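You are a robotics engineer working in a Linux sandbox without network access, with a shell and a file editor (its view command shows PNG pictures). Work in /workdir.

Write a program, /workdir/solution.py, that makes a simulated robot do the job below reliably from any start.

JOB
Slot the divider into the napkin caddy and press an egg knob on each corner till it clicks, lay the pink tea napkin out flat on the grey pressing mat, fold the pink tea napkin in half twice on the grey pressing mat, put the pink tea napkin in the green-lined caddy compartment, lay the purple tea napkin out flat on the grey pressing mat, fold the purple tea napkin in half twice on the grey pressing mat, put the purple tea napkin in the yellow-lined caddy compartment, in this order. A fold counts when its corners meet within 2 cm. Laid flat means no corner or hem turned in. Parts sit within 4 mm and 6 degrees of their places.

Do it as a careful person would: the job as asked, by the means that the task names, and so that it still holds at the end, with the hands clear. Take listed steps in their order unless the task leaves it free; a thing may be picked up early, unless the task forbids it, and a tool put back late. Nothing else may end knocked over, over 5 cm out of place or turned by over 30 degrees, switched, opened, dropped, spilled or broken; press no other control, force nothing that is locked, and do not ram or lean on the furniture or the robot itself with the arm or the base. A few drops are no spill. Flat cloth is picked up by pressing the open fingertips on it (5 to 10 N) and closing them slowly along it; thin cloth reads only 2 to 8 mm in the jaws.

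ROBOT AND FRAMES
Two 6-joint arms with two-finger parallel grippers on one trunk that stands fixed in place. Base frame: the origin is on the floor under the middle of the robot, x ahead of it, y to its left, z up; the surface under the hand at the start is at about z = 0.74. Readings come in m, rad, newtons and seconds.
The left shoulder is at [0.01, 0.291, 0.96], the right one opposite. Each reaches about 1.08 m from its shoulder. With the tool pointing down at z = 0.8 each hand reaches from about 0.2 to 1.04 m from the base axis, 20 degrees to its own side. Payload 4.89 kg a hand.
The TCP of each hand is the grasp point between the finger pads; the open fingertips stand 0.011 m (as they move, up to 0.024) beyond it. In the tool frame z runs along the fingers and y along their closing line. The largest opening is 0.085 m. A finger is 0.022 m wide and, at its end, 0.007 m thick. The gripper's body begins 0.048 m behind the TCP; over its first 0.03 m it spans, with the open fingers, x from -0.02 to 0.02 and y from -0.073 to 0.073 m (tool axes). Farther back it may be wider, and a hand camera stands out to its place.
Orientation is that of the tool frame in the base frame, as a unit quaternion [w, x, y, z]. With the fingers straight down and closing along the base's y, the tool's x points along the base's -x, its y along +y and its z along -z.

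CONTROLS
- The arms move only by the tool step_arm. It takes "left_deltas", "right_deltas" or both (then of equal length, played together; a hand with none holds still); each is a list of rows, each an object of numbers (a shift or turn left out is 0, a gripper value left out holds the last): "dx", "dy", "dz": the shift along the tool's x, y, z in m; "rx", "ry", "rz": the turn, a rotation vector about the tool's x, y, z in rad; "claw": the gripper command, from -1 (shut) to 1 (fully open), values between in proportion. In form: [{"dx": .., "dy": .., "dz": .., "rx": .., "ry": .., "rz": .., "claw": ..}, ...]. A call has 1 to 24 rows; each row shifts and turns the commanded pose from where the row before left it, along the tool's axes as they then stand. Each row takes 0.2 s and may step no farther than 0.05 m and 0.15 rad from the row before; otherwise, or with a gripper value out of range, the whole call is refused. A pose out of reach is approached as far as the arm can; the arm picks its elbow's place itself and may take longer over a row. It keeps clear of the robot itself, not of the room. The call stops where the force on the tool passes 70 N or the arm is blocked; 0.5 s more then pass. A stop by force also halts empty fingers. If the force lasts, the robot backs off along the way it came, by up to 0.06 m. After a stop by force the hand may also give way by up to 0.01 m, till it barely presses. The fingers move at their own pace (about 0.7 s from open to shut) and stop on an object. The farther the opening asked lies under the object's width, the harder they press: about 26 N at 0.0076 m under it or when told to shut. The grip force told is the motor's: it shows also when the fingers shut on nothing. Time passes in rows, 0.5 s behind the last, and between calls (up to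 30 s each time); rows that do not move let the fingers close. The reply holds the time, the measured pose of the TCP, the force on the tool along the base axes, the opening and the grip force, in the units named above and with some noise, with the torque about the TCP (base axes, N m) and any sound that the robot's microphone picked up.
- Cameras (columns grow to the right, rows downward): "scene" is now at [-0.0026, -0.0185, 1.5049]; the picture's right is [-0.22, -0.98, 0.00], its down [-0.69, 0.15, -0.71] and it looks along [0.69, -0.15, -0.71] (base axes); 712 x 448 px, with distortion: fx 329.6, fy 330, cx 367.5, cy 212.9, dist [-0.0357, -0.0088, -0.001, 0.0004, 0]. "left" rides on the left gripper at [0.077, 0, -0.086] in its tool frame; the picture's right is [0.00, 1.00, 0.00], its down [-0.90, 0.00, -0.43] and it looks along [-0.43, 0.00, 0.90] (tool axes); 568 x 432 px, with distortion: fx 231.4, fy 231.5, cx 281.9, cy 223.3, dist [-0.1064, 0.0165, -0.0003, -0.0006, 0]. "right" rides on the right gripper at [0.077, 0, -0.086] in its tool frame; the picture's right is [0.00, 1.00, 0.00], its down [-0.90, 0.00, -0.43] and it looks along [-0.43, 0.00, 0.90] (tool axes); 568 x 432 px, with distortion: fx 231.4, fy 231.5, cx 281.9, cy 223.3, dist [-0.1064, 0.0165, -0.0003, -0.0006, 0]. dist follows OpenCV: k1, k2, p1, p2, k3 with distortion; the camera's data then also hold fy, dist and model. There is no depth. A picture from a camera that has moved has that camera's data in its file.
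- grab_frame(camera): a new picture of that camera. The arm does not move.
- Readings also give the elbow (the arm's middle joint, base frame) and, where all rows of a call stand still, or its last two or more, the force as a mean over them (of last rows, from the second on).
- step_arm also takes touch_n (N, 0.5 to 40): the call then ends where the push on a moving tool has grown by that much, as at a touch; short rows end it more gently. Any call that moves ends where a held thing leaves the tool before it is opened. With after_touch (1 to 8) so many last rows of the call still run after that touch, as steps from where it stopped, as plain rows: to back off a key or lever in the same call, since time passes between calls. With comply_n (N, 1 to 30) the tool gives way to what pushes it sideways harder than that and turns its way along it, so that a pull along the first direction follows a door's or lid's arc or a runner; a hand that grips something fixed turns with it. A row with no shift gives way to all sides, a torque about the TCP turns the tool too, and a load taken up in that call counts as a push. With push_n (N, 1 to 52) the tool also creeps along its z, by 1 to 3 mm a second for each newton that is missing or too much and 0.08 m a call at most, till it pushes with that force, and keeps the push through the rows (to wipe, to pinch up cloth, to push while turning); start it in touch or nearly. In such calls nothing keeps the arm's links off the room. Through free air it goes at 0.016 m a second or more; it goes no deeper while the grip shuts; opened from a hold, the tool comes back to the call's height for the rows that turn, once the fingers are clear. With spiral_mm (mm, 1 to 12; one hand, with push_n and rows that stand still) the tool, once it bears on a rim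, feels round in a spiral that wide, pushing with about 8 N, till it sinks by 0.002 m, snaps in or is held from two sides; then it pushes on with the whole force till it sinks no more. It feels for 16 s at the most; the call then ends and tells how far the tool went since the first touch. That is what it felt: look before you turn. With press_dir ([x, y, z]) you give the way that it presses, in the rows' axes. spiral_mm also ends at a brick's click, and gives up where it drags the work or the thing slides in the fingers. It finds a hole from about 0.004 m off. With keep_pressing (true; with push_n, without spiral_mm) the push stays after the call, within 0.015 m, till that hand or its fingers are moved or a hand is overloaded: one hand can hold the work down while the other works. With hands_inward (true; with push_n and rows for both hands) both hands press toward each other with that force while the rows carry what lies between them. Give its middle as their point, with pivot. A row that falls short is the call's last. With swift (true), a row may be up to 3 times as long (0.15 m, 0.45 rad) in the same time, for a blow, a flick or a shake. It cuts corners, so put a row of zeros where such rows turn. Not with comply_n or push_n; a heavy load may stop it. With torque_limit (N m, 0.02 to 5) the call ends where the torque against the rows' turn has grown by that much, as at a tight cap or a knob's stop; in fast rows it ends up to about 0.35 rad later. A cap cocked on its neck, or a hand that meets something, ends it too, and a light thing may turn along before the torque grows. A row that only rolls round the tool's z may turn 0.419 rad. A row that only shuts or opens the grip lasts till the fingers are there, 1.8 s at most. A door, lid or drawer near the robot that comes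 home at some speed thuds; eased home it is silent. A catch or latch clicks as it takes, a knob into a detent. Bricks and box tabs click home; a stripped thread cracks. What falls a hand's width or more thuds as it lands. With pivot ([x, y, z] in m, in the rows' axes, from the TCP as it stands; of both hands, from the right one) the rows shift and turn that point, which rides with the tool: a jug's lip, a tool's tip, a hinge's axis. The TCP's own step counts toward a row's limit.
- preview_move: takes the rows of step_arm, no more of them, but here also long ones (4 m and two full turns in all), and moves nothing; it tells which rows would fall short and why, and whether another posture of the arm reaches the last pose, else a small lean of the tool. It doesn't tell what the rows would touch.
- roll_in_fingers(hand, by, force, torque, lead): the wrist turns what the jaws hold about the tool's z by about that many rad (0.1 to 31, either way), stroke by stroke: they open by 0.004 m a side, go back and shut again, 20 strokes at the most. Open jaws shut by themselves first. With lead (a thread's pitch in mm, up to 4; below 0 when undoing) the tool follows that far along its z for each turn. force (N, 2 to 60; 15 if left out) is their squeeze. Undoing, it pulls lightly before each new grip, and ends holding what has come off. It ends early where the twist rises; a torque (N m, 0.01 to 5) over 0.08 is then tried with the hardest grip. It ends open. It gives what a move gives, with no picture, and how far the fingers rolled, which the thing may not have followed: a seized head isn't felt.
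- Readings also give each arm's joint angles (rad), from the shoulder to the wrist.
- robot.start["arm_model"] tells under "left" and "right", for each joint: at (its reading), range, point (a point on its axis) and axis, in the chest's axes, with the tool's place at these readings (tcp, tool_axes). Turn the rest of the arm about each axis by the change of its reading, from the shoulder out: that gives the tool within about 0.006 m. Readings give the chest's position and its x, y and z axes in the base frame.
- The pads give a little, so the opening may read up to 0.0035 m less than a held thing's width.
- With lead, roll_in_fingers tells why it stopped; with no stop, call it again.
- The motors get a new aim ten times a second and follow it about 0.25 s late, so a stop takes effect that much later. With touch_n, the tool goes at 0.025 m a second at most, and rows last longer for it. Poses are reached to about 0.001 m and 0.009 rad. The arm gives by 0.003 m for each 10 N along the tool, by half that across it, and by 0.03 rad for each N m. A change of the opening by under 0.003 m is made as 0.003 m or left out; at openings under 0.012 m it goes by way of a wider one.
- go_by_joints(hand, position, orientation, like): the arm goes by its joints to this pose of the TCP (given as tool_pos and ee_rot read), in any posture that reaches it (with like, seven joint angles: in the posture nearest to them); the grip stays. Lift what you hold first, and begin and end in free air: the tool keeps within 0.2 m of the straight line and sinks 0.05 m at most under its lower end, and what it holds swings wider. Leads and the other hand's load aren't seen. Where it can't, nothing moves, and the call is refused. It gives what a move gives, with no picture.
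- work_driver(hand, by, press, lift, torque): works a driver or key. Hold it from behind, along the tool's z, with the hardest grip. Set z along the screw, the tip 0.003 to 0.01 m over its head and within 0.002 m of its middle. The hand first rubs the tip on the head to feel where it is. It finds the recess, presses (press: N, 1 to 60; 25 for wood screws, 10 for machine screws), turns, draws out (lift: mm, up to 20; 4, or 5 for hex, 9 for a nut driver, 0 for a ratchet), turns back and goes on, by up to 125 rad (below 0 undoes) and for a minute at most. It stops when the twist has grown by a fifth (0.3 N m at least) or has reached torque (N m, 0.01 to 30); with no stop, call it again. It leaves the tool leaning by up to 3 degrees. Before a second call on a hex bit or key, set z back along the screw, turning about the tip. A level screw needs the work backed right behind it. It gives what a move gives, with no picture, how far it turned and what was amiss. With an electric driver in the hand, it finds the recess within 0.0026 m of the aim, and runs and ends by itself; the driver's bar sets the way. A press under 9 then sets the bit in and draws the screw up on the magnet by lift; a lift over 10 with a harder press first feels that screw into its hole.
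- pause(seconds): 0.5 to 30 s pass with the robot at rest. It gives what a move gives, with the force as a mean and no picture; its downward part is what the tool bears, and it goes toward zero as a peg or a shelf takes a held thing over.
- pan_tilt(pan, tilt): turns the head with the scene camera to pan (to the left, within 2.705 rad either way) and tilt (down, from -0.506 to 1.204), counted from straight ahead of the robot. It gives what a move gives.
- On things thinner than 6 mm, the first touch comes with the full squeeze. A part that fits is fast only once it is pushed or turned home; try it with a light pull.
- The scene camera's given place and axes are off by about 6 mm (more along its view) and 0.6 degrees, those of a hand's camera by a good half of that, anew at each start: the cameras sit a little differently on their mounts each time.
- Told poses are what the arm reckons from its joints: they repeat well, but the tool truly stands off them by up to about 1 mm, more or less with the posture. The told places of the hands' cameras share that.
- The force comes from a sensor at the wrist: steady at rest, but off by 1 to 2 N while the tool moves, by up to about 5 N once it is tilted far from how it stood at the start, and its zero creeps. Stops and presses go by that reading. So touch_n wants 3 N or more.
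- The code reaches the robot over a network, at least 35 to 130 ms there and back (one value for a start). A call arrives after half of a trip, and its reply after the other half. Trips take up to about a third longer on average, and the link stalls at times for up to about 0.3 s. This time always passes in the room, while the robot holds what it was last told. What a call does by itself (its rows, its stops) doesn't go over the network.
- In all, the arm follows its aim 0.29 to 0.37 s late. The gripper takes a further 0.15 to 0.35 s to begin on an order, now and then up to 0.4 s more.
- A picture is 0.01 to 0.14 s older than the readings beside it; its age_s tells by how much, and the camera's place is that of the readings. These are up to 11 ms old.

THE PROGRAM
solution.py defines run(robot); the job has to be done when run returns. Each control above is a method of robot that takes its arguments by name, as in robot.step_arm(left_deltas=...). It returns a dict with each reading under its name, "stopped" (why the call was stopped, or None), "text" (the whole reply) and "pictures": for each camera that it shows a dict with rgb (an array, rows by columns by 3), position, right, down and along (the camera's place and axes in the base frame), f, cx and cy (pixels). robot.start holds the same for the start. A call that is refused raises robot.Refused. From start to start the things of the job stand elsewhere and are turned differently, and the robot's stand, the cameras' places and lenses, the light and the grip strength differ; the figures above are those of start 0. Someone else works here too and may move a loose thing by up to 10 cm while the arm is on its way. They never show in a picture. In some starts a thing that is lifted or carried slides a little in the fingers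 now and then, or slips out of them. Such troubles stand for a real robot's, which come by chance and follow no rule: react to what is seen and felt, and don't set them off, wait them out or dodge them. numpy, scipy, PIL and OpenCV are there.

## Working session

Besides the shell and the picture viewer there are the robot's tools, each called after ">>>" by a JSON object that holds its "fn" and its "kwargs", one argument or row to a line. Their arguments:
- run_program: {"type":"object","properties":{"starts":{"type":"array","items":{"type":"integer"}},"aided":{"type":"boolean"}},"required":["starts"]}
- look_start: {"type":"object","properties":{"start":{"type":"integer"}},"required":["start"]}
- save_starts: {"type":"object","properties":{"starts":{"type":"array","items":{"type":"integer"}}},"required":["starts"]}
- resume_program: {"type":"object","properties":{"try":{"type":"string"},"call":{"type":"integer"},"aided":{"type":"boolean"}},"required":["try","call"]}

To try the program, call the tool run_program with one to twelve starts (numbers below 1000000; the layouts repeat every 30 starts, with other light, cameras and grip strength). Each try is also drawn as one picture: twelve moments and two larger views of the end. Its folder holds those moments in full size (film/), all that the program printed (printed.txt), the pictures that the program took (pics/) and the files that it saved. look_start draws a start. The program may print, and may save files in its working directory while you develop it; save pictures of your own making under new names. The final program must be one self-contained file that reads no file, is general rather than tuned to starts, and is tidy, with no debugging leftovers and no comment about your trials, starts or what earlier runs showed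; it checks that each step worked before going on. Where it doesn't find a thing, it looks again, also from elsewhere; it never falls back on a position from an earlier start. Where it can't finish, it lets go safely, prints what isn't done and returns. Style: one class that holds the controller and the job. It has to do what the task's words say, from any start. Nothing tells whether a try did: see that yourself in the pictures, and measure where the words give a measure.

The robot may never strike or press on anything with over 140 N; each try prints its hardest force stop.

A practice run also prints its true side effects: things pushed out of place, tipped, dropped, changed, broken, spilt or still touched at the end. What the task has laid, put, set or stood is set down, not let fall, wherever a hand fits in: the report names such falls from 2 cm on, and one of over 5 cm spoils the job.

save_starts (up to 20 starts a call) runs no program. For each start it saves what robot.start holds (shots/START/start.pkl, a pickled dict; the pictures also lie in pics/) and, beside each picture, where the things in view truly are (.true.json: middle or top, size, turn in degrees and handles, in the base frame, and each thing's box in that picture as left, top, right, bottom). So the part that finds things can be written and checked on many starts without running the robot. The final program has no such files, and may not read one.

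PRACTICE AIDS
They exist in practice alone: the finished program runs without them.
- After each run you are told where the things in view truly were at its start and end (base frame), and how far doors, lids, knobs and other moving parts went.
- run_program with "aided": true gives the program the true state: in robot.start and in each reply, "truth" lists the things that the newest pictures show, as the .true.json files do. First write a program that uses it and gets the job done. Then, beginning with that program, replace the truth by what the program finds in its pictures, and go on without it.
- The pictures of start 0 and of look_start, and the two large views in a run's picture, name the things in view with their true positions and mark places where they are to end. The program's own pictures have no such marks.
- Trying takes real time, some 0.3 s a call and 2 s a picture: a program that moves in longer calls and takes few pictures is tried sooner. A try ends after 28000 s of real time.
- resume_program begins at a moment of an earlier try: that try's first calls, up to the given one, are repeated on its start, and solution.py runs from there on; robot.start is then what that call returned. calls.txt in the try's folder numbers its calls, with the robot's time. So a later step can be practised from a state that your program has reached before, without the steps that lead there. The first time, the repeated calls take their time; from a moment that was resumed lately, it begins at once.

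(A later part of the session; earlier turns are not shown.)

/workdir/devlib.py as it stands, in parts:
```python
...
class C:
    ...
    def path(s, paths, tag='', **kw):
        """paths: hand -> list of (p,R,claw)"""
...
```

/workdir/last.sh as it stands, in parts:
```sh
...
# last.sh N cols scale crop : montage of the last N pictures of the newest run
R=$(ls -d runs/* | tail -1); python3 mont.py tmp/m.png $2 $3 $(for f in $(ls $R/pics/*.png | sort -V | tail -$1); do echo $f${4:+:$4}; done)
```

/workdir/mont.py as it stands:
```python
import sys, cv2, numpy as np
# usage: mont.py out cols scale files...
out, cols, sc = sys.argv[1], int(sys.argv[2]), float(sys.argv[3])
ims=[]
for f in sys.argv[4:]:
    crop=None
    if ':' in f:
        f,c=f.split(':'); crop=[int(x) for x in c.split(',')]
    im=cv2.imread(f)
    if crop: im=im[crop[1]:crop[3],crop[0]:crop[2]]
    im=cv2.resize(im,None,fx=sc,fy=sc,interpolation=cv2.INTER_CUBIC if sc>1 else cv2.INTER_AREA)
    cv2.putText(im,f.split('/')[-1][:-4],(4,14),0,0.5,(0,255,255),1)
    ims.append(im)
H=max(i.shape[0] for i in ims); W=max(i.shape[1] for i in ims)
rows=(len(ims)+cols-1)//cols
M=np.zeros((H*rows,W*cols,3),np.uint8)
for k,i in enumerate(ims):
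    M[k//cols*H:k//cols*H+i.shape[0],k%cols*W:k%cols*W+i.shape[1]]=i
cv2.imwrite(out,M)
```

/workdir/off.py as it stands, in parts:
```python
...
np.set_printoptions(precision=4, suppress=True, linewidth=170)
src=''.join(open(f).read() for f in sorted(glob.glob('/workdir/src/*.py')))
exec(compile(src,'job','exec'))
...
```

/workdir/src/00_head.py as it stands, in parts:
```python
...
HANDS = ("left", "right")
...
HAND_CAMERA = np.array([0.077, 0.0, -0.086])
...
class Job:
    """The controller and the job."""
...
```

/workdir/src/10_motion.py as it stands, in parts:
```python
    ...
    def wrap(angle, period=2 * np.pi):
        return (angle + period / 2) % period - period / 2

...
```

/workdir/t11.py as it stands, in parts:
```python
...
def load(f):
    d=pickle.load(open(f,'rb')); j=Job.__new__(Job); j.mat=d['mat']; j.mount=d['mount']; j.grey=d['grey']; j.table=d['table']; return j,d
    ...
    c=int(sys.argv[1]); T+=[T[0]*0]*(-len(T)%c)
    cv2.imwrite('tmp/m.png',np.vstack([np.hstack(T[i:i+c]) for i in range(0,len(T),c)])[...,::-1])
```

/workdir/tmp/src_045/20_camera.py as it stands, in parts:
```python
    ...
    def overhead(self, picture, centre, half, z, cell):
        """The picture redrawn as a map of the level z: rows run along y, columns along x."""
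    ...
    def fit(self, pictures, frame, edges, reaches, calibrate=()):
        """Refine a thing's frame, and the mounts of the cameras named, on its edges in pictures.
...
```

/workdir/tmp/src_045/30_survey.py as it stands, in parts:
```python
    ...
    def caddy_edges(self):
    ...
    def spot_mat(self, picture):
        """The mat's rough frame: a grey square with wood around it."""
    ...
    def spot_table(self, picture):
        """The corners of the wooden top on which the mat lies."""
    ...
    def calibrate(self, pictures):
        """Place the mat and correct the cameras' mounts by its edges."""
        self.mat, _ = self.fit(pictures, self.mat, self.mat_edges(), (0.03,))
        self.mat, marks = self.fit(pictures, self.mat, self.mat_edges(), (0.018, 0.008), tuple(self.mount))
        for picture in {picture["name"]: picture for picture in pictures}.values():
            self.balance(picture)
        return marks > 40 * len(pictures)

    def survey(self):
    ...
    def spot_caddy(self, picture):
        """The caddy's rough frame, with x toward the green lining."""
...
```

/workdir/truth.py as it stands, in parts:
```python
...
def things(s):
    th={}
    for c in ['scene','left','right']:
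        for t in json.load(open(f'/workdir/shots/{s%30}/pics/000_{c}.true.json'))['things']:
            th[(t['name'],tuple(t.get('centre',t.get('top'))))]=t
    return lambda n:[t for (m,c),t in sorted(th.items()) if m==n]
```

```bash
cd /workdir && sed -n 12,110p runs/046_start37/log.txt | grep -v "^DRAW" | cut -c1-190 | sed "s/'press_dir.*\]}//" | head -75; ls runs/046_start37/pics | head -40 | tr '\n' ' '; ls runs/046_start35/pics | head -30 | tr '\n' ' '
```

```text
  . t=48.5/42 n16 r 0.7633 -0.1062 0.8887 f+0.0+0.1+0.2 o85.1 g0  
  . t=50.2/44 n4 r 0.7622 -0.1246 0.8884 f-0.4+0.8-0.4 o85.1 g0  
divider [ 0.6959 -0.1251  1.7952] 0.797 caddy [ 0.7047 -0.407   0.2671]
  . t=54.9/47 n15 r 0.6959 -0.1251 0.8362 f+0.2+0.5+0.6 o32.3 g0  
  . t=56.0/48 n2 r 0.6958 -0.1254 0.7964 f+0.1-0.6+0.3 o32.3 g0  
  . t=57.5/49 n1 r 0.6959 -0.1254 0.7963 f+0.4-0.8+0.0 o9.9 g40  
  . t=60.0/51 n9 r 0.7048 -0.4074 0.8318 f-0.1-0.1-0.3 o9.9 g40  
  . t=61.1/52 n2 r 0.7049 -0.4071 0.8316 f-0.1+0.1-0.5 o9.9 g41  
  . t=62.5/53 n1 r 0.7052 -0.4072 0.8234 f+0.4+0.3+0.5 o9.9 g41 {'touch_n': 5.0} ['stopped in row 1 (right hand): TOUCH']
  . t=64.2/55 n5 r 0.7053 -0.4072 0.8233 f-1.3+0.5+7.0 o9.9 g41 {'push_n': 8.0,  
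  . t=70.9/60 n3 r 0.7063 -0.4043 0.8131 f-0.3+0.5+0.8 o9.9 g41 {'push_n': 12.0, 'press_dir': [-0.0031784806862320265, 0.002426839970494103, 0.9999920038221731], 'spiral_mm': 4} ['the right 
  . t=73.2/63 n8 r 0.7071 -0.4043 0.8131 f-1.5+0.2+11.3 o9.9 g41 {'push_n': 12.0} 
  . t=74.5/64 n3 r 0.7072 -0.4043 0.8131 f-1.8+0.1+13.7 o9.9 g41 {'push_n': 15.0,  
  . t=76.0/65 n4 r 0.7061 -0.4068 0.8255 f+0.7+0.7-0.8 o9.9 g41  
  . t=77.1/66 n2 r 0.7062 -0.4069 0.8312 f-0.3-0.3-0.4 o9.9 g41  
  . t=78.2/67 n2 r 0.7073 -0.4059 0.8320 f-0.5-0.1-0.4 o9.9 g41  
  . t=79.3/68 n2 r 0.7068 -0.4067 0.8319 f+0.3+0.2-0.6 o9.9 g40  
  . t=80.9/69 n1 r 0.7071 -0.4069 0.8195 f+0.0-0.3-0.5 o9.9 g41 {'touch_n': 5.0} ['stopped in row 1 (right hand): TOUCH']
  . t=82.6/71 n5 r 0.7066 -0.4063 0.8142 f-0.9+1.1+4.2 o9.9 g41 {'push_n': 8.0,  
  . t=84.9/73 n8 r 0.7073 -0.4068 0.8127 f-0.5+0.1+11.4 o9.9 g41 {'push_n': 12.0} 
  . t=86.2/74 n3 r 0.7074 -0.4068 0.8127 f-0.9+0.4+15.5 o9.9 g41 {'push_n': 15.0,  
  . t=87.7/75 n4 r 0.7023 -0.4077 0.8273 f+1.2-1.0+4.2 o9.9 g41  
  . t=88.9/76 n2 r 0.7029 -0.4072 0.8301 f+0.4-0.1-0.8 o9.9 g41  
  . t=90.0/77 n2 r 0.7025 -0.4071 0.8307 f+0.3-0.5-1.3 o9.9 g41  
  . t=91.1/78 n2 r 0.7030 -0.4072 0.8315 f-0.5-0.3-1.0 o9.9 g41  
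  . t=92.3/78 n1 r 0.7030 -0.4071 0.8271 f+0.0-0.1+0.0 o9.9 g41 {'touch_n': 5.0} ['stopped in row 1 (right hand): TOUCH']
  . t=94.0/80 n5 r 0.7034 -0.4079 0.8221 f+0.4-1.0+4.1 o9.9 g41 {'push_n': 8.0,  
  . t=100.8/86 n3 r 0.7016 -0.4122 0.8118 f+0.5-0.6+1.0 o9.9 g41 {'push_n': 12.0, 'press_dir': [0.01879221493971081, -0.0017471356381648078, 0.9998218842247458], 'spiral_mm': 4} ['the right 
  . t=103.1/88 n8 r 0.7028 -0.4122 0.8116 f+0.8+0.7+11.2 o9.9 g41 {'push_n': 12.0} 
  . t=104.4/89 n3 r 0.7027 -0.4123 0.8115 f-0.2+0.8+15.4 o9.9 g41 {'push_n': 15.0,  
  . t=106.3/90 n1 r 0.7027 -0.4124 0.8116 f+0.1+0.2+0.3 o31.9 g0  
  . t=107.6/91 n3 r 0.7025 -0.4120 0.8551 f+0.4+0.5-0.2 o31.9 g0  
  . t=109.5/92 n6 r 0.6871 -0.3453 0.9489 f+0.2+0.2-0.2 o84.7 g0  
  . t=114.4/95 n15 r 0.7038 -0.4070 0.8612 f+0.4-0.3+0.4 o0.0 g33  
  . t=116.3/97 n2 r 0.7039 -0.4069 0.8384 f-0.6-0.1+1.3 o0.0 g33 {'touch_n': 4.0} ['stopped in row 1 (right hand): TOUCH']
  . t=117.3/97 n1 r 0.7037 -0.4069 0.8613 f+0.2+0.1+0.2 o0.0 g33  
divider [ 0.7039 -0.4069  1.839 ] 0.8139000000000001 caddy [ 0.7039 -0.4069  0.2682]
  . t=121.6/99 n15 r 0.7036 -0.4070 0.8542 f+0.1-0.3+0.6 o31.9 g0  
  . t=122.7/100 n2 r 0.7036 -0.4070 0.8142 f+0.8-0.4+0.4 o31.9 g0  
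  . t=124.2/102 n1 r 0.7033 -0.4071 0.8140 f-1.4-1.3-0.2 o9.9 g41  
  . t=125.7/103 n4 r 0.7033 -0.4071 0.8329 f-0.5-0.1+1.4 o9.9 g41  
  . t=126.8/104 n2 r 0.7033 -0.4071 0.8328 f-0.4+0.0+0.9 o9.9 g41  
  . t=127.9/104 n2 r 0.7036 -0.4072 0.8327 f-2.5+0.3+3.1 o9.9 g40  
  . t=129.0/105 n2 r 0.7039 -0.4074 0.8330 f-2.1-2.0+2.9 o9.9 g41  
  . t=130.7/107 n1 r 0.7039 -0.4067 0.8155 f-0.1-0.5+0.1 o9.9 g41 {'touch_n': 5.0} ['stopped in row 1 (right hand): TOUCH']
  . t=132.4/109 n5 r 0.7041 -0.4071 0.8136 f-1.3+0.3+6.9 o9.9 g41 {'push_n': 8.0,  
  . t=134.7/110 n8 r 0.7046 -0.4071 0.8134 f-0.8+0.8+12.7 o9.9 g41 {'push_n': 12.0} 
  . t=136.0/112 n3 r 0.7045 -0.4071 0.8134 f-0.8-1.9+14.9 o9.9 g41 {'push_n': 15.0,  
  . t=137.5/113 n4 r 0.7051 -0.4058 0.8271 f-0.3+1.1+4.2 o9.9 g41  
  . t=138.7/114 n2 r 0.7057 -0.4062 0.8294 f+0.1-0.2-0.1 o9.9 g40  
  . t=139.8/115 n2 r 0.7058 -0.4071 0.8315 f+0.6-0.3-0.1 o9.9 g41  
  . t=140.9/116 n2 r 0.7057 -0.4071 0.8314 f+0.5-0.4-0.2 o9.9 g41  
  . t=142.0/116 n2 r 0.7067 -0.4059 0.8312 f+0.4-0.2+0.6 o9.9 g41  
  . t=143.5/118 n1 r 0.7068 -0.4062 0.8224 f+0.0-0.1+1.7 o9.9 g41 {'touch_n': 5.0} ['stopped in row 1 (right hand): TOUCH']
  . t=145.2/119 n5 r 0.7069 -0.4061 0.8221 f+0.8+0.7+8.2 o9.9 g41 {'push_n': 8.0,  
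  . t=151.7/125 n3 r 0.7093 -0.4041 0.8115 f+0.2-0.5+1.1 o9.9 g40 {'push_n': 12.0, 'press_dir': [-0.013568151854467286, 0.005287618011111398, 0.9998939675540715], 'spiral_mm': 4} ['the right
  . t=154.0/127 n8 r 0.7096 -0.4041 0.8114 f-2.2-0.2+11.5 o9.9 g41 {'push_n': 12.0} 
  . t=155.3/128 n3 r 0.7098 -0.4041 0.8114 f-3.2+0.2+16.0 o9.9 g40 {'push_n': 15.0,  
  . t=156.8/129 n4 r 0.7019 -0.4079 0.8267 f-0.1-1.0+4.4 o9.9 g41  
  . t=157.9/130 n2 r 0.7015 -0.4079 0.8307 f+0.5+0.3-0.9 o9.9 g41  
  . t=159.0/131 n2 r 0.7017 -0.4071 0.8315 f+0.1+0.0-0.7 o9.9 g41  
  . t=160.1/132 n2 r 0.7017 -0.4072 0.8314 f+0.2+0.3-0.3 o9.9 g41  
  . t=161.2/133 n2 r 0.7017 -0.4072 0.8312 f+0.2-0.1-0.6 o9.9 g41  
  . t=162.4/134 n1 r 0.7016 -0.4072 0.8266 f+0.2-0.6-0.3 o9.9 g41 {'touch_n': 5.0} ['stopped in row 1 (right hand): TOUCH']
  . t=164.1/135 n5 r 0.7021 -0.4080 0.8229 f+0.3-1.0+4.0 o9.9 g40 {'push_n': 8.0,  
  . t=168.0/139 n3 r 0.7029 -0.4098 0.8109 f+0.3+0.1+1.9 o9.9 g40 {'push_n': 12.0, 'press_dir': [0.0012104333351341688, 0.00159257014011016, 0.9999979992837437], 'spiral_mm': 4} ['the right 
  . t=170.3/140 n8 r 0.7044 -0.4100 0.8110 f+0.7-0.1+11.2 o9.9 g41 {'push_n': 12.0} 
  . t=171.6/142 n3 r 0.7045 -0.4102 0.8109 f-0.3+0.5+15.2 o9.9 g40 {'push_n': 15.0,  
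  . t=173.3/143 n1 r 0.7045 -0.4102 0.8110 f+0.5+0.1+0.4 o31.9 g0  
  . t=174.7/144 n3 r 0.7034 -0.4096 0.8540 f+0.3-0.4-0.3 o31.9 g0  
  . t=176.6/145 n6 r 0.6867 -0.3450 0.9492 f+0.5+0.0-0.1 o85.1 g0  
  . t=181.5/149 n15 r 0.7066 -0.4061 0.8616 f+0.3-0.3+0.2 o0.0 g31  
  . t=183.5/151 n2 r 0.7062 -0.4060 0.8383 f+0.4+0.2+1.9 o0.0 g31 {'touch_n': 4.0} ['stopped in row 1 (right hand): TOUCH']
  . t=184.4/152 n1 r 0.7070 -0.4061 0.8618 f+0.7-0.2+0.4 o0.0 g31  
divider [ 0.7066 -0.4061  1.8464] 0.8138000000000001 caddy [ 0.7066 -0.4061  0.2756]
000_left.json 000_left.png 000_right.json 000_right.png 000_scene.json 000_scene.png 002_scene.json 002_scene.png 004_left.json 004_left.png 007_left.json 007_left.png 009_left.json 009_left.png 013_right.json 013_right.png 016_right.json 016_right.png 018_right.json 018_right.png 021_scene.json 021_scene.png 023_right.json 023_right.png 026_scene.json 026_scene.png 028_right.json 028_right.png 031_right.json 031_right.png 071_right.json 071_right.png 117_right.json 117_right.png 154_right.json 154_right.png 156_right.json 156_right.png 158_right.json 158_right.png 000_left.json 000_left.png 000_right.json 000_right.png 000_scene.json 000_scene.png 002_scene.json 002_scene.png 004_left.json 004_left.png 007_left.json 007_left.png 009_left.json 009_left.png 013_right.json 013_right.png 016_right.json 016_right.png 018_right.json 018_right.png 021_scene.json 021_scene.png 023_right.json 023_right.png 026_scene.json 026_scene.png 028_right.json 028_right.png 031_right.json 031_right.png 
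```

```bash
cd /workdir && R=runs/046_start37/pics; python3 mont.py tmp/m1.png 3 1.0 $R/023_right.png $R/031_right.png $R/071_right.png $R/117_right.png runs/046_start35/pics/023_right.png $(ls runs/046_start35/pics/*_right.png | sed -n 9p); grep -n "divider\|egg\|STUCK" runs/046_start37/log.txt | cut -c1-200; python3 - <<'E'
import json
for f in ('runs/046_start37/pics/000_scene.json',):
    print(json.load(open(f)).keys())
E
cat truth.py | head -30
```

```text
14:divider [ 0.6959 -0.1251  1.7952] 0.797 caddy [ 0.7047 -0.407   0.2671]
48:divider [ 0.7039 -0.4069  1.839 ] 0.8139000000000001 caddy [ 0.7039 -0.4069  0.2682]
86:divider [ 0.7066 -0.4061  1.8464] 0.8138000000000001 caddy [ 0.7066 -0.4061  0.2756]
129:egg [ 0.5192 -0.0441] [0.0125 0.0125] grip [ 0.0001 -0.      0.015 ] carried -1.0 peg [ 0.8725 -0.2698] [0. 0.] 0.0 0.0
154:egg [0.5237 0.013 ] [0.0125 0.0125] grip [ 0.0002 -0.      0.0147] carried -1.0 peg [ 0.8727 -0.2695] [0. 0.] 0.0 0.0
178:egg [ 0.612  -0.1595] [0.0125 0.0125] grip [ 0.0002 -0.      0.0156] carried -3.5 peg [ 0.8728 -0.2699] [0. 0.] 0.0 0.0
227:egg [0.7454 0.0642] [0.0125 0.0125] grip [-0.0005  0.      0.0157] carried -2.5 peg [ 0.8735 -0.2717] [0. 0.] 0.0 0.0
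238:STUCK an egg knob did not click on
dict_keys(['position', 'right', 'down', 'along', 'f', 'cx', 'cy', 'fy', 'dist', 'model', 'age_s'])
import json, numpy as np
def things(s):
    th={}
    for c in ['scene','left','right']:
        for t in json.load(open(f'/workdir/shots/{s%30}/pics/000_{c}.true.json'))['things']:
            th[(t['name'],tuple(t.get('centre',t.get('top'))))]=t
    return lambda n:[t for (m,c),t in sorted(th.items()) if m==n]
```

View /workdir/tmp/m1.png

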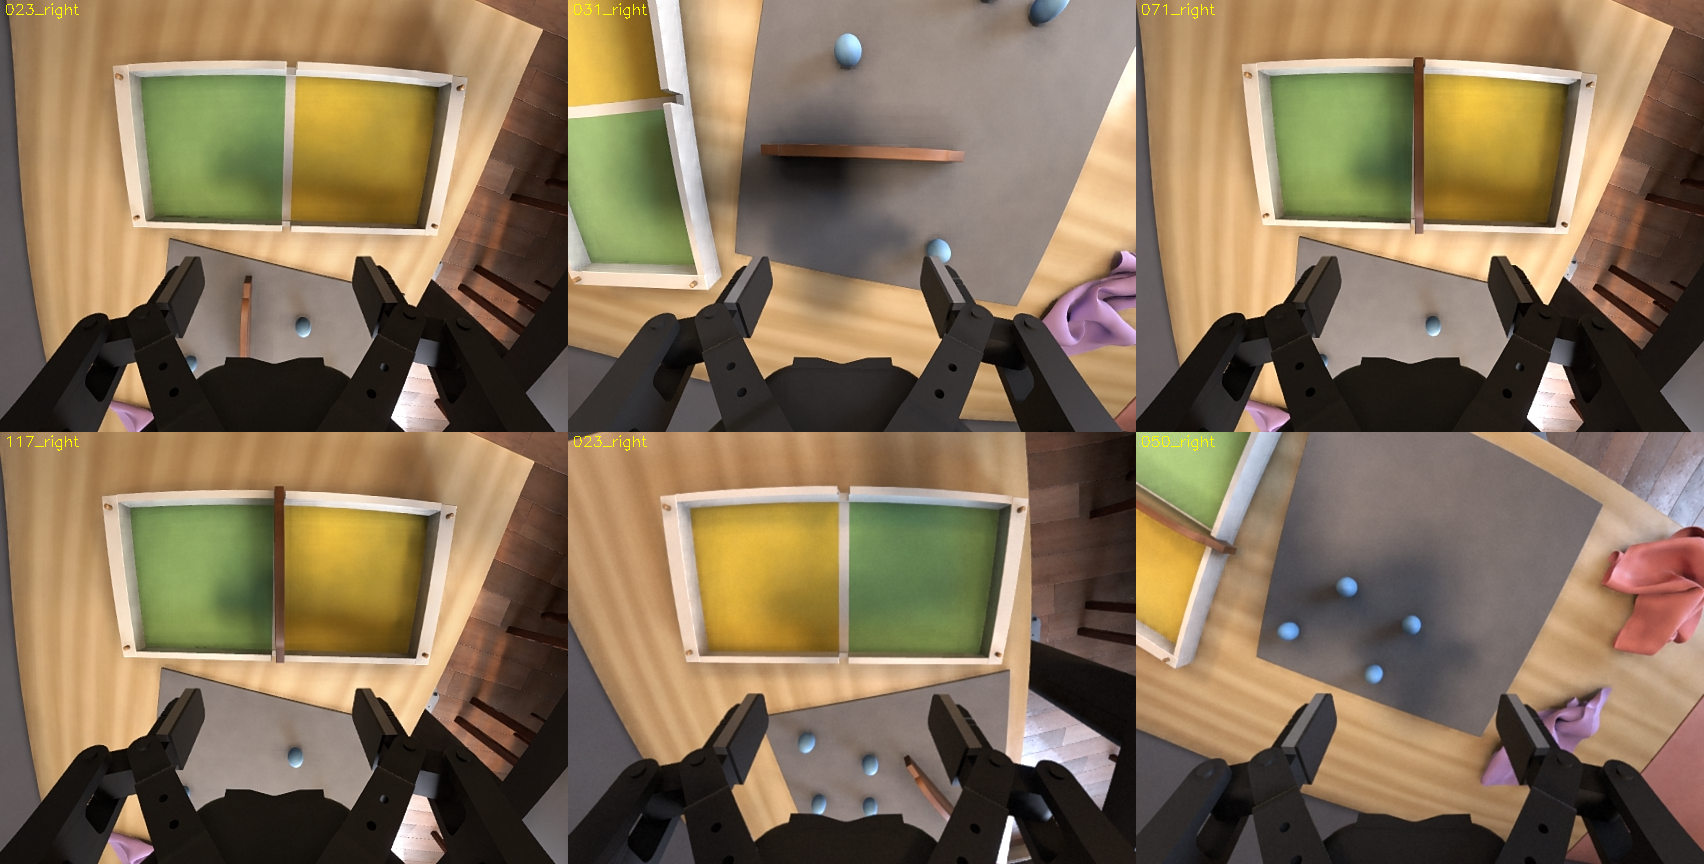

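```bash
cd /workdir && python3 - <<'E'
from truth import things
for s in (37,35,36):
    t=things(s)
    import json
    for c in ['scene']:
        for x in json.load(open(f'/workdir/shots/{s%30}/pics/000_{c}.true.json'))['things']:
            if 'napkin' not in x['name'] or 'caddy' in x['name']: print(s,{k:v for k,v in x.items() if k!='box'})
E
ls runs/046_start37; grep -h "^CAL" runs/046_start3[1-5]/log.txt | cut -c1-900; grep -h "^egg" runs/046_start*/log.txt | cut -c1-150
```

```text
37 {'name': 'napkin caddy', 'centre': [0.704, -0.407, 0.76], 'size': [0.196, 0.412, 0.04], 'yaw': 103.0, 'tilt': 0, 'foot_top_z': [0.74, 0.78]}
37 {'name': 'caddy divider', 'centre': [0.697, -0.124, 0.771], 'size': [0.196, 0.01, 0.052], 'yaw': -79.0, 'tilt': 0, 'foot_top_z': [0.745, 0.797]}
37 {'name': 'egg knob', 'centre': [0.781, -0.016, 0.76], 'size': [0.025, 0.024, 0.031], 'yaw': -84.0, 'tilt': 0, 'foot_top_z': [0.745, 0.776]}
37 {'name': 'egg knob', 'centre': [0.523, 0.014, 0.76], 'size': [0.025, 0.024, 0.031], 'yaw': 85.0, 'tilt': 0, 'foot_top_z': [0.745, 0.776]}
37 {'name': 'egg knob', 'centre': [0.519, -0.042, 0.76], 'size': [0.025, 0.024, 0.031], 'yaw': 164.0, 'tilt': 0, 'foot_top_z': [0.745, 0.776]}
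37 {'name': 'egg knob', 'centre': [0.612, -0.158, 0.76], 'size': [0.025, 0.024, 0.031], 'yaw': -159.0, 'tilt': 0, 'foot_top_z': [0.745, 0.776]}
37 {'name': 'grey pressing mat', 'top': [0.653, -0.058, 0.745], 'size': [0.38, 0.38], 'yaw': -90.0}
37 {'name': 'green-lined caddy compartment', 'top': [0.798, -0.385, 0.748], 'size': [0.18, 0.18], 'yaw': 103.0}
37 {'name': 'yellow-lined caddy compartment', 'top': [0.611, -0.429, 0.748], 'size': [0.18, 0.18], 'yaw': 103.0}
35 {'name': 'napkin caddy', 'centre': [0.627, -0.412, 0.76], 'size': [0.196, 0.412, 0.04], 'yaw': -102.0, 'tilt': 0, 'foot_top_z': [0.74, 0.78]}
35 {'name': 'caddy divider', 'centre': [0.54, -0.044, 0.771], 'size': [0.196, 0.01, 0.052], 'yaw': -64.0, 'tilt': 0, 'foot_top_z': [0.745, 0.797]}
35 {'name': 'egg knob', 'centre': [0.643, -0.139, 0.76], 'size': [0.025, 0.024, 0.031], 'yaw': -11.0, 'tilt': 0, 'foot_top_z': [0.745, 0.776]}
35 {'name': 'egg knob', 'centre': [0.729, -0.2, 0.76], 'size': [0.025, 0.024, 0.031], 'yaw': 160.0, 'tilt': 0, 'foot_top_z': [0.745, 0.776]}
35 {'name': 'egg knob', 'centre': [0.658, -0.044, 0.76], 'size': [0.025, 0.024, 0.031], 'yaw': 97.0, 'tilt': 0, 'foot_top_z': [0.745, 0.776]}
35 {'name': 'egg knob', 'centre': [0.744, -0.068, 0.76], 'size': [0.025, 0.024, 0.031], 'yaw': 7.0, 'tilt': 0, 'foot_top_z': [0.745, 0.776]}
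35 {'name': 'grey pressing mat', 'top': [0.603, -0.058, 0.745], 'size': [0.38, 0.38], 'yaw': -90.0}
35 {'name': 'green-lined caddy compartment', 'top': [0.533, -0.392, 0.748], 'size': [0.18, 0.18], 'yaw': -102.0}
35 {'name': 'yellow-lined caddy compartment', 'top': [0.721, -0.432, 0.748], 'size': [0.18, 0.18], 'yaw': -102.0}
36 {'name': 'napkin caddy', 'centre': [0.738, -0.451, 0.76], 'size': [0.196, 0.412, 0.04], 'yaw': -95.0, 'tilt': 0, 'foot_top_z': [0.74, 0.78]}
36 {'name': 'caddy divider', 'centre': [0.655, -0.061, 0.771], 'size': [0.196, 0.01, 0.052], 'yaw': -98.0, 'tilt': 0, 'foot_top_z': [0.745, 0.797]}
36 {'name': 'egg knob', 'centre': [0.785, -0.189, 0.76], 'size': [0.025, 0.024, 0.031], 'yaw': -108.0, 'tilt': 0, 'foot_top_z': [0.745, 0.776]}
36 {'name': 'egg knob', 'centre': [0.81, -0.274, 0.76], 'size': [0.025, 0.024, 0.031], 'yaw': 8.0, 'tilt': 0, 'foot_top_z': [0.745, 0.776]}
36 {'name': 'egg knob', 'centre': [0.546, -0.036, 0.76], 'size': [0.025, 0.024, 0.031], 'yaw': -54.0, 'tilt': 0, 'foot_top_z': [0.745, 0.776]}
36 {'name': 'egg knob', 'centre': [0.571, 0.047, 0.76], 'size': [0.025, 0.024, 0.031], 'yaw': -80.0, 'tilt': 0, 'foot_top_z': [0.745, 0.776]}
36 {'name': 'grey pressing mat', 'top': [0.653, -0.108, 0.745], 'size': [0.38, 0.38], 'yaw': -90.0}
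36 {'name': 'green-lined caddy compartment', 'top': [0.642, -0.442, 0.748], 'size': [0.18, 0.18], 'yaw': -95.0}
36 {'name': 'yellow-lined caddy compartment', 'top': [0.833, -0.46, 0.748], 'size': [0.18, 0.18], 'yaw': -95.0}
calls.txt
film
film.png
log.txt
pics
printed.txt
solution.py
CAL {'mat': [0.5536103089371709, -0.05806749586987854, -0.0055388145831301305], 'table': [[0.9956103089371708, 0.4959325041301215], [0.9956103089371708, -0.6560674958698786], [0.3296103089371709, -0.6560674958698786], [0.3296103089371709, 0.4959325041301215]], 'caddy': [0.7351690818944969, -0.4111501570551574, 0.21760443691508033], 'mount': {'scene': [-0.0025472503385286127, 0.0024800739305096712, -0.0018865336439045685, -0.005728866075624468, 0.002030196923200315, 0.0021968826318157155], 'left': [0.003337239539518437, 0.0015372006174917527, -0.008562620703812498, 0.001732214198655074, 0.002760806213589259, -0.01051596402552187], 'right': [0.003192822049919617, -0.0019210671404974555, 0.004227406301549955, 0.00403151413426334, 0.004792849692908484, -0.005071420842203004]}, 'grey': {'scene': [0.1426839828491211, 0.22969579696655273], 'left': [0.09988689422607422, 0.11333394050598145], 'ri
CAL {'mat': [0.6030813925252256, -0.00785744755074676, -0.0037682959298568014], 'table': [[1.0490813925252256, 0.5461425524492532], [1.0490813925252256, -0.6078574475507468], [0.36908139252522565, -0.6078574475507468], [0.36908139252522565, 0.5461425524492532]], 'caddy': [0.7050593224741735, -0.33595299514826327, 3.016346565080001], 'mount': {'scene': [0.002691989961470359, 0.005638973891424828, -0.012231458598632056, -0.00183975593001632, 0.001147300054175428, 0.0033729305029947306], 'left': [-0.001143671277300188, 0.0003071467071412695, 0.0006412071783276637, -0.003955581575610265, 0.0018254316244785435, -0.0009787212125756505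], 'right': [0.0006469744399763021, 0.0025768114791567534, -0.00888188548131233, 0.006185494389676875, 0.0030357701986179963, -0.0018308854795141207]}, 'grey': {'scene': [0.10656166076660156, 0.1196742057800293], 'left': [0.0704336166381836, 0.13722801208496094], 
CAL {'mat': [0.5541005835373437, -0.1084322115728089, -0.00578868264486243], 'table': [[0.9961005835373438, 0.44556778842719114], [0.9961005835373438, -0.7064322115728089], [0.3201005835373437, -0.7064322115728089], [0.3201005835373437, 0.44556778842719114]], 'caddy': [0.6445737301876788, -0.49092819258901726, 2.827636339043065], 'mount': {'scene': [0.0006598014067503787, -0.000500724347843706, -0.01064932199774827, -0.0004651198504088355, -0.004646908471826181, -0.0009355055853544802], 'left': [-0.002451514684945598, 0.0016810978810821496, -0.0002722973841837687, 0.002556830325728427, -0.00038277623355322275, -0.008685531168872473], 'right': [-0.0002848764084689594, -0.0010582103046199753, 0.0010350938033624791, -0.001597668992398367, -0.0064921105695649765, -0.004203730450749216]}, 'grey': {'scene': [0.00968170166015625, 0.07257366180419922], 'left': [0.06105232238769531, 0.23917579650
CAL {'mat': [0.5534230715757055, -0.10794129704199017, -0.0062375630658442005], 'table': [[1.0014230715757055, 0.44605870295800987], [1.0014230715757055, -0.7059412970419902], [0.3234230715757055, -0.7059412970419902], [0.3234230715757055, 0.44605870295800987]], 'caddy': [0.6741973291889498, -0.4297059627450752, 3.117987040107239], 'mount': {'scene': [-0.002811681667039283, -0.0009454891329680428, 0.006964580032940515, -0.0012643540576926368, -0.0026657123298989118, 3.184595124307597e-05], 'left': [0.000241178112666701, -5.978010384669045e-05, 0.00025778894370800416, -0.002870821553562271, 0.0021285121849347398, -0.010484377764453108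], 'right': [0.0002279154748046708, 0.0007915244819378441, -0.004137273269434703, -0.003007670172059018, -0.014498160336864822, -0.0033482028257752236]}, 'grey': {'scene': [0.03437995910644531, 0.20708370208740234], 'left': [0.03603553771972656, 0.21448659896
CAL {'mat': [0.6035940723114701, -0.05714070404907586, -0.0045451562552037104], 'table': [[1.04559407231147, 0.4948592959509242], [1.04559407231147, -0.6531407040490759], [0.38159407231147013, -0.6531407040490759], [0.38159407231147013, 0.4948592959509242]], 'caddy': [0.627562966644715, -0.41097626099947915, 2.9305655043353838], 'mount': {'scene': [-0.00521139130046717, 0.002886679457230272, -0.0028245069558718145, 0.0014225328957293466, -0.00231916317177362, -0.010331640266492446], 'left': [0.0029374235284146837, -0.0011321710396801868, 0.0008795562484902669, 0.005467951653395338, 0.004846486589245425, -0.005300701415456548], 'right': [0.0006313572975581506, 0.001852959932858537, 0.0003964838260566389, 0.0003530153077473601, 0.0006227172765089096, -0.002558646581583235]}, 'grey': {'scene': [0.03558826446533203, 0.1923203468322754], 'left': [0.05615997314453125, 0.17703819274902344], 'ri
egg [ 0.4111 -0.0159] [0.0125 0.0125] grip [ 0.0003 -0.      0.0153] carried -3.5 peg [ 0.9083 -0.2855] [0.0001 0.0003] 0.0 0.0
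egg [ 0.5052 -0.0807] [0.0126 0.0124] grip [ 0.    -0.     0.015] carried -0.5 peg [ 0.9451 -0.449 ] [0.0002 0.0029] 0.0 0.1
egg [0.5221 0.1009] [0.0125 0.0125] grip [0.0002 0.     0.0156] carried -0.5 peg [ 0.5268 -0.3717] [ 0.0013 -0.0012] 0.0 0.0
egg [ 0.5282 -0.1697] [0.0125 0.0125] grip [ 0.0001 -0.      0.0151] carried -0.5 peg [ 0.5636 -0.5355] [0.0014 0.001 ] 0.0 0.0
egg [ 0.4602 -0.0001] [0.0125 0.012 ] grip [0.0003 0.     0.0144] carried -1.5 peg [ 0.4998 -0.3942] [-0.0002  0.0016] 0.0 0.0
egg [ 0.5682 -0.0909] [0.0125 0.0122] grip [-0.0001 -0.      0.0143] carried 0.5 peg [ 0.5198 -0.2278] [-0.0014 -0.0007] 0.0 0.0
egg [0.6318 0.1284] [0.0125 0.0122] grip [ 0.0004 -0.      0.0148] carried -0.5 peg [ 0.8886 -0.4427] [-0.0003  0.002 ] 0.0 0.0
egg [0.7006 0.0101] [0.0125 0.0125] grip [0.0004 0.     0.0151] carried -0.5 peg [ 0.9094 -0.2758] [-0.0008  0.0003] 0.0 0.0
egg [ 0.4188 -0.1507] [0.0125 0.0125] grip [0.0002 0.     0.0146] carried -2.5 peg [ 0.4324 -0.5105] [0.0005 0.0008] 0.0 0.0
egg [ 0.5817 -0.1873] [0.0125 0.0125] grip [-0.0004 -0.      0.014 ] carried 1.5 peg [ 0.4837 -0.3498] [-0.0007 -0.0002] 0.0 0.0
egg [ 0.6381 -0.1439] [0.0125 0.0125] grip [-0.0002  0.      0.0153] carried 0.0 peg [ 0.8052 -0.6302] [0.0004 0.0021] 0.0 0.0
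egg [ 0.6936 -0.0744] [0.0125 0.0125] grip [-0.0005  0.      0.0153] carried -2.0 peg [ 0.8564 -0.4698] [-0.0008  0.0008] 0.0 0.0
egg [ 0.4504 -0.1772] [0.0125 0.0122] grip [0.0001 0.     0.015 ] carried -0.5 peg [ 0.4763 -0.5107] [ 0.0001 -0.0007] 0.0 0.0
egg [ 0.4972 -0.1208] [0.0125 0.0125] grip [0.0001 0.     0.0155] carried -2.5 peg [ 0.4797 -0.3428] [-0.0006 -0.0027] 0.0 0.0
egg [ 0.5357 -0.1325] [0.0124 0.0122] grip [ 0.0002 -0.      0.0155] carried -0.5 peg [ 0.869  -0.5184] [0.0008 0.0009] 0.0 0.0
egg [ 0.6483 -0.2359] [0.0125 0.0125] grip [0.0001 0.     0.0151] carried 0.5 peg [ 0.8724 -0.3505] [ 0.0002 -0.0012] 0.0 0.0
egg [ 0.6438 -0.1382] [0.0125 0.0125] grip [0.0004 0.     0.0147] carried -2.0 peg [ 0.4181 -0.4534] [ 0.     -0.0004] 0.0 0.0
egg [ 0.6591 -0.0429] [0.0125 0.0125] grip [ 0.     -0.      0.0145] carried -0.5 peg [ 0.4533 -0.2887] [-0.0004 -0.0019] 0.0 0.0
egg [ 0.7295 -0.1992] [0.0125 0.0125] grip [-0.0002  0.      0.0146] carried 0.0 peg [ 0.8019 -0.5338] [0.0005 0.0013] 0.0 0.0
egg [ 0.7444 -0.0672] [0.0125 0.0122] grip [0.0004 0.     0.0156] carried -3.5 peg [ 0.837  -0.3692] [-0.     -0.0003] 0.0 0.0
egg [ 0.5192 -0.0441] [0.0125 0.0125] grip [ 0.0001 -0.      0.015 ] carried -1.0 peg [ 0.8725 -0.2698] [0. 0.] 0.0 0.0
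egg [0.5237 0.013 ] [0.0125 0.0125] grip [ 0.0002 -0.      0.0147] carried -1.0 peg [ 0.8727 -0.2695] [0. 0.] 0.0 0.0
egg [ 0.612  -0.1595] [0.0125 0.0125] grip [ 0.0002 -0.      0.0156] carried -3.5 peg [ 0.8728 -0.2699] [0. 0.] 0.0 0.0
egg [0.7454 0.0642] [0.0125 0.0125] grip [-0.0005  0.      0.0157] carried -2.5 peg [ 0.8735 -0.2717] [0. 0.] 0.0 0.0
egg [0.6205 0.0579] [0.0125 0.0125] grip [0.0002 0.     0.0159] carried -2.0 peg [ 1.037  -0.3073] [-0.0011  0.0005] 0.0 0.3
egg [0.6779 0.098 ] [0.0125 0.0125] grip [-0.0001  0.      0.0158] carried -2.5 peg [ 1.0447 -0.4748] [-0.0008  0.0029] 0.0 0.3
egg [0.7168 0.0258] [0.0125 0.0125] grip [0.0004 0.     0.0145] carried -1.0 peg [ 0.6463 -0.3251] [-0.0003 -0.0002] 0.0 0.0
egg [ 0.7625 -0.1038] [0.0125 0.0125] grip [-0.0003  0.      0.0149] carried -1.0 peg [ 0.6538 -0.4923] [-0.0002  0.0024] 0.0 0.0
egg [ 0.6336 -0.0138] [0.0125 0.0125] grip [ 0.0005 -0.      0.0143] carried -1.0 peg [ 0.6    -0.4913] [ 0.0014 -0.0012] 0.0 0.0
egg [ 0.673 -0.178] [0.0125 0.0123] grip [ 0.0003 -0.      0.0163] carried -4.0 peg [ 0.6262 -0.3256] [-0.0001 -0.0031] 0.0 0.0
egg [ 0.6826 -0.1038] [0.0125 0.0123] grip [ 0.0004 -0.      0.0147] carried -1.0 peg [ 0.9872 -0.5523] [0.0018 0.0015] 0.0 0.1
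egg [0.6998 0.0294] [0.0125 0.0122] grip [-0.0002  0.      0.0153] carried -1.0 peg [ 1.0135 -0.3866] [ 0.0004 -0.0005] 0.0 0.2
egg [ 0.5617 -0.0851] [0.0125 0.0125] grip [-0.0003  0.      0.0147] carried 0.0 peg [ 0.5586 -0.4398] [0.0016 0.0009] 0.0 0.0
egg [ 0.6088 -0.0336] [0.0125 0.0121] grip [ 0.0006 -0.      0.0152] carried -2.0 peg [ 0.5861 -0.2741] [ 0.0012 -0.0011] 0.0 0.0
egg [ 0.6155 -0.1234] [0.0125 0.0125] grip [0.0004 0.     0.0153] carried -0.5 peg [ 0.9451 -0.504 ] [0.0014 0.001 ] 0.0 0.0
egg [ 0.6868 -0.1906] [0.0125 0.0125] grip [-0.0006 -0.      0.015 ] carried 1.5 peg [ 0.9728 -0.3389] [ 0.0012 -0.0017] 0.0 0.1
egg [ 0.5149 -0.035 ] [0.0125 0.012 ] grip [-0.0007 -0.      0.015 ] carried 1.5 peg [ 0.4635 -0.4272] [0.0001 0.0019] 0.0 0.0
egg [ 0.5705 -0.0802] [0.0125 0.0122] grip [-0.0006  0.      0.0148] carried 2.0 peg [ 0.479  -0.2597] [-0.  0.] 0.0 0.0
egg [ 0.6065 -0.0072] [0.0125 0.0122] grip [-0.0001 -0.      0.0157] carried -1.0 peg [ 0.854  -0.4629] [0.0002 0.002 ] 0.0 0.0
egg [ 0.7012 -0.1403] [0.0125 0.0119] grip [ 0.0001 -0.      0.0143] carried 1.0 peg [ 0.8696 -0.2955] [0.0002 0.0002] 0.0 0.0
egg [ 0.5344 -0.0583] [0.0125 0.0125] grip [ 0.0004 -0.      0.0155] carried -4.0 peg [ 0.5303 -0.5065] [-0.0019  0.0001] 0.0 0.0
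egg [0.5743 0.1839] [0.0125 0.0125] grip [-0.0002  0.      0.0149] carried -2.0 peg [ 0.4633 -0.3521] [-0.0007 -0.0012] 0.0 0.0
egg [ 0.7115 -0.0275] [0.0125 0.0125] grip [ 0.0003 -0.      0.0156] carried -2.0 peg [ 0.8899 -0.3486] [-0.0014  0.0005] 0.0 0.0
egg [ 0.7773 -0.0529] [0.0125 0.0125] grip [-0.0001 -0.      0.0155] carried -3.5 peg [ 0.8227 -0.1952] [-0.0003 -0.0018] 0.0 0.0
```

```bash
cd /workdir && ls *.py *.sh | tr '\n' ' '; echo; cat cam.py | head -30; cat fake.py; head -30 runs/046_start37/calls.txt; cat runs/046_start37/printed.txt | head
```

```text
build.sh cal.py cam.py col.py dbg.py dev.py devlib.py e1.py e10.py e11.py e12.py e13.py e14.py e15.py e16.py e17.py e18.py e19.py e2.py e20.py e21.py e22.py e23.py e24.py e3.py e4.py e5.py e6.py e7.py e8.py e9.py fake.py grips.py last.sh lg.sh lib10.py lib8.py lib9.py mkcal.py mont.py off.py off2.py solution.py sum.sh t1.py t10.py t11.py t12.py t13.py t14.py t2.py t3.py t4.py t5.py t6.py t7.py t8.py t9.py truth.py 
import json, numpy as np, cv2
def load(f):
    d=json.load(open(f[:-4]+'.json')); d={k:(np.array(v) if isinstance(v,list) else v) for k,v in d.items()}
    d['rgb']=cv2.imread(f)[:,:,::-1].copy(); return d
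def K(p): return np.array([[p['f'],0,p['cx']],[0,p['fy'],p['cy']],[0,0,1]])
def proj(p,X):
    X=np.atleast_2d(X)-p['position']; A=np.array([p['right'],p['down'],p['along']])
    c=X@A.T; x,y=c[:,0]/c[:,2],c[:,1]/c[:,2]; k1,k2,p1,p2,k3=p['dist']; r=x*x+y*y; s=1+r*(k1+r*(k2+r*k3))
    return np.stack([p['f']*(x*s+2*p1*x*y+p2*(r+2*x*x))+p['cx'],p['fy']*(y*s+p1*(r+2*y*y)+2*p2*x*y)+p['cy']],1)
def ortho(p,c,yaw,w,h,z,res):
    u=np.array([np.cos(yaw),np.sin(yaw),0]); v=np.array([-u[1],u[0],0])
    a,b=np.meshgrid(np.arange(-w,w+1)*res,np.arange(-h,h+1)*res)
    X=np.array([c[0],c[1],z])+a[...,None]*u-b[...,None]*v
    m=proj(p,X.reshape(-1,3)).reshape(*a.shape,2).astype(np.float32)
    return cv2.remap(p['rgb'],m[...,0],m[...,1],cv2.INTER_CUBIC)
# dry run of solution.py against an ideal arm that always returns the start pictures (catches typos)
import sys, pickle, runpy, numpy as np, os
from scipy.spatial.transform import Rotation
class Fake:
    class Refused(Exception): pass
    def __init__(s,n):
        s.start=pickle.load(open(f'/workdir/shots/{n}/start.pkl','rb')); s.L=dict(s.start); s.L['stopped']=None; s.L['text']=''
    def step_arm(s,**k):
        for h in ('left','right'):
            for row in k.get(h+'_deltas',[]):
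                w,x,y,z=s.L[h+'_ee_rot']; R=Rotation.from_quat([x,y,z,w]); d=[row[a] for a in ('dx','dy','dz')]; t=[row[a] for a in ('rx','ry','rz')]
                assert np.linalg.norm(d)<=0.05 and np.linalg.norm(t)<=0.15,(d,t)
                s.L[h+'_tool_pos']=(s.L[h+'_tool_pos']+R.apply(d)).tolist(); q=(R*Rotation.from_rotvec(t)).as_quat(); s.L[h+'_ee_rot']=[q[3],*q[:3]]
                if 'claw' in row: s.L[h+'_opening']=max((row['claw']+1)/2*.085,0.002)
        return dict(s.L)
    def pause(s,**k): return dict(s.L)
    pan_tilt=pause
    def preview_move(s,**k): return dict(text="every row is in reach")
    def grab_frame(s,camera): return dict(pictures={camera:s.start['pictures']['scene']})
os.chdir('/tmp'); runpy.run_path('/workdir/solution.py')['run'](Fake(int(sys.argv[1])))
1 2.9 s step_arm
2 3.0 s grab_frame
3 7.5 s step_arm
4 7.5 s grab_frame
5 11.3 s step_arm
6 11.3 s grab_frame
7 15.0 s step_arm
8 15.1 s grab_frame
9 19.0 s step_arm
10 23.2 s step_arm
11 23.3 s grab_frame
12 27.0 s step_arm
13 27.1 s grab_frame
14 30.8 s step_arm
15 30.9 s grab_frame
16 34.4 s step_arm
17 35.8 s grab_frame
18 40.0 s step_arm
19 40.1 s grab_frame
20 44.3 s step_arm
21 44.4 s grab_frame
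22 48.5 s step_arm
23 48.5 s grab_frame
24 50.2 s step_arm
25 50.3 s grab_frame
26 54.9 s step_arm
27 56.0 s step_arm
28 57.5 s step_arm
29 60.0 s step_arm
30 61.1 s step_arm
```

```bash
cd /workdir
cat > h.py <<'E'
# offline harness: real source + saved pictures
import sys,pickle,numpy as np,cv2,glob,os,json
from cam import load as _load
from truth import things
np.set_printoptions(precision=4, suppress=True, linewidth=170)
log=truth=draw=lambda *a,**k:0
exec(''.join(open(f).read() for f in sorted(glob.glob('/workdir/src/*.py'))))
def blank():
    j=Job.__new__(Job); j.mount={c:np.zeros(6) for c in ('scene',)+HANDS}; j.grey={c:np.array([.05,.15]) for c in j.mount}; j.table=j.mat=j.caddy=None; return j
def pic(f,jaws=.085):
    p=_load(f); p['name']=f[:-4].split('_')[-1]
    if p['name']!='scene':
        a=np.arctan2(.43,.9); A=np.array([[0,1,0],[-np.cos(a),0,-np.sin(a)],[-np.sin(a),0,np.cos(a)]])
        R=Rotation.from_matrix(np.array([p['right'],p['down'],p['along']]).T@A); p.update(jaws=jaws,tool=(p['position']-R.apply(HAND_CAMERA),R))
    return p
def files(run): return [f for f in sorted(glob.glob(run+'/pics/*.png'),key=lambda f:int(os.path.basename(f).split('_')[0])) if '/000_' not in f]
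def surveyed(run):
    c=run+'/survey.pkl'; j=blank()
    if os.path.exists(c): j.__dict__.update(pickle.load(open(c,'rb'))); return j
    P=[pic(f) for f in files(run)[:7]]; j.mat=j.spot_mat(P[0]); j.table=j.spot_table(P[0]); j.calibrate(P); j.table=j.spot_table(P[0])
    pickle.dump(j.__dict__,open(c,'wb')); return j
def load(f):
    d=pickle.load(open(f,'rb')); j=blank(); j.mat=d['mat']; j.mount=d['mount']; j.grey=d['grey']; j.table=d['table']; return j,d
def ortho(j,p,c,half,z,cell):
    v=j.overhead(p,c,half,z,cell); return v,np.ascontiguousarray(np.clip(v['rgb'],0,255).astype(np.uint8))
def px(v,p): return tuple(np.round((np.array(p[:2])-v['xy'][0,0])/v['cell']).astype(int).tolist())
def up(im,text=''):
    im=np.ascontiguousarray(im.transpose(1,0,2)[::-1,::-1]); cv2.putText(im,text,(4,14),0,0.45,(255,255,0),1); return im
def sheet(T,c,out='tmp/m.png'):
    T=T+[T[0]*0]*(-len(T)%c); cv2.imwrite(out,np.vstack([np.hstack(T[i:i+c]) for i in range(0,len(T),c)])[...,::-1])
E
cat > t15.py <<'E'
from h import *
for run in sorted(glob.glob('runs/04[356]_start*')):
    s=int(run.split('start')[1]); j=surveyed(run); F=files(run); t=things(s); c=t('napkin caddy')[0]
    p=pic(F[8]); r=j.spot_caddy(p); f,m=j.fit([p],r,j.caddy_edges(),(0.025,0.01,0.005))
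    e=lambda f:np.append(1000*(f[:2]-c['centre'][:2]),np.degrees(j.wrap(f[2]-np.radians(c['yaw']+90),np.pi))).round(1)
    print(run,F[8][-13:],'rough',e(r),'fit',e(f),m)
E
python3 t15.py
```

```text
runs/043_start0 024_right.png rough [ 0.7  2.3 -0.1] fit [ 1.8  0.8 -0.3] 314
runs/043_start1 023_right.png rough [-2.2  2.5 -0.7] fit [-0.2  1.5 -0.4] 270
runs/043_start13 023_right.png rough [-2.2  1.5 -0.4] fit [-0.8 -0.6  0. ] 260
runs/043_start17 023_right.png rough [-3.3  3.1 -0.2] fit [-1.4  0.2 -0.1] 247
runs/043_start2 023_right.png rough [-1.   2.5 -0.4] fit [ 1.5 -0.2 -0.3] 287
runs/043_start5 023_right.png rough [-1.6  1.7 -0.2] fit [ 0.4 -0.6  0.1] 262
runs/045_start0 024_right.png rough [ 0.7  2.5 -0.2] fit [ 1.8  1.  -0.3] 313
runs/045_start1 023_right.png rough [-2.   2.4 -0.7] fit [ 0.   1.6 -0.4] 255
runs/045_start13 023_right.png rough [-2.3  1.6 -0.2] fit [-0.9 -0.4  0.1] 263
runs/045_start17 023_right.png rough [-3.4  2.9 -0.4] fit [-1.3  0.  -0.2] 240
runs/045_start2 023_right.png rough [-1.   2.5 -0.5] fit [ 1.5 -0.3 -0.2] 284
runs/045_start20 023_right.png rough [-0.9  1.4  0. ] fit [ 0.5 -0.2 -0.1] 291
runs/045_start24 023_right.png rough [-2.7  2.4 -0.2] fit [-1.5 -0.1  0.1] 294
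runs/045_start27 023_right.png rough [-0.7  1.7 -0.5] fit [ 0.8 -0.  -0.4] 312
runs/045_start28 023_right.png rough [-1.3  2.  -0.1] fit [-0.1  0.8 -0.5] 280
runs/045_start5 023_right.png rough [-1.5  1.1 -0. ] fit [ 0.7 -1.   0.2] 270
runs/045_start7 023_right.png rough [-0.4  1.9 -0.1] fit [0.4 0.3 0.1] 319
runs/045_start8 023_right.png rough [-1.4  0.5 -0.4] fit [ 0.  -1.5 -0.1] 277
runs/046_start31 023_right.png rough [-0.9  1.4 -0.9] fit [ 0.4 -0.8 -0.6] 262
runs/046_start32 023_right.png rough [-1.9  1.5 -0.5] fit [ 0.8 -0.3 -0.2] 283
runs/046_start33 023_right.png rough [-1.4  2.6 -0.2] fit [ 0.8 -0.1  0.1] 256
runs/046_start34 023_right.png rough [-2.6  0.4 -0.6] fit [ 0.1 -1.  -0.4] 262
runs/046_start35 023_right.png rough [-1.   3.6 -0. ] fit [0.4 1.  0.1] 326
runs/046_start36 023_right.png rough [-2.6  3.1 -0.9] fit [-0.5  1.  -0.8] 254
runs/046_start37 023_right.png rough [-0.6  2.1  0.4] fit [-0.   0.   0.4] 345
runs/046_start38 023_right.png rough [0.2 1.2 0.2] fit [ 1.2 -0.5  0.5] 247
runs/046_start39 023_right.png rough [-3.8  3.2 -0.3] fit [-1.2  0.9 -0.1] 263
runs/046_start40 023_right.png rough [-3.6  1.9 -0.7] fit [-1.5 -0.1 -0.5] 250
runs/046_start41 023_right.png rough [-0.8  0.6 -0.7] fit [ 1.4 -1.4 -0.4] 263
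runs/046_start42 023_right.png rough [1.8 2.5 0.8] fit [ 0.3  0.7 -0.3] 259
```

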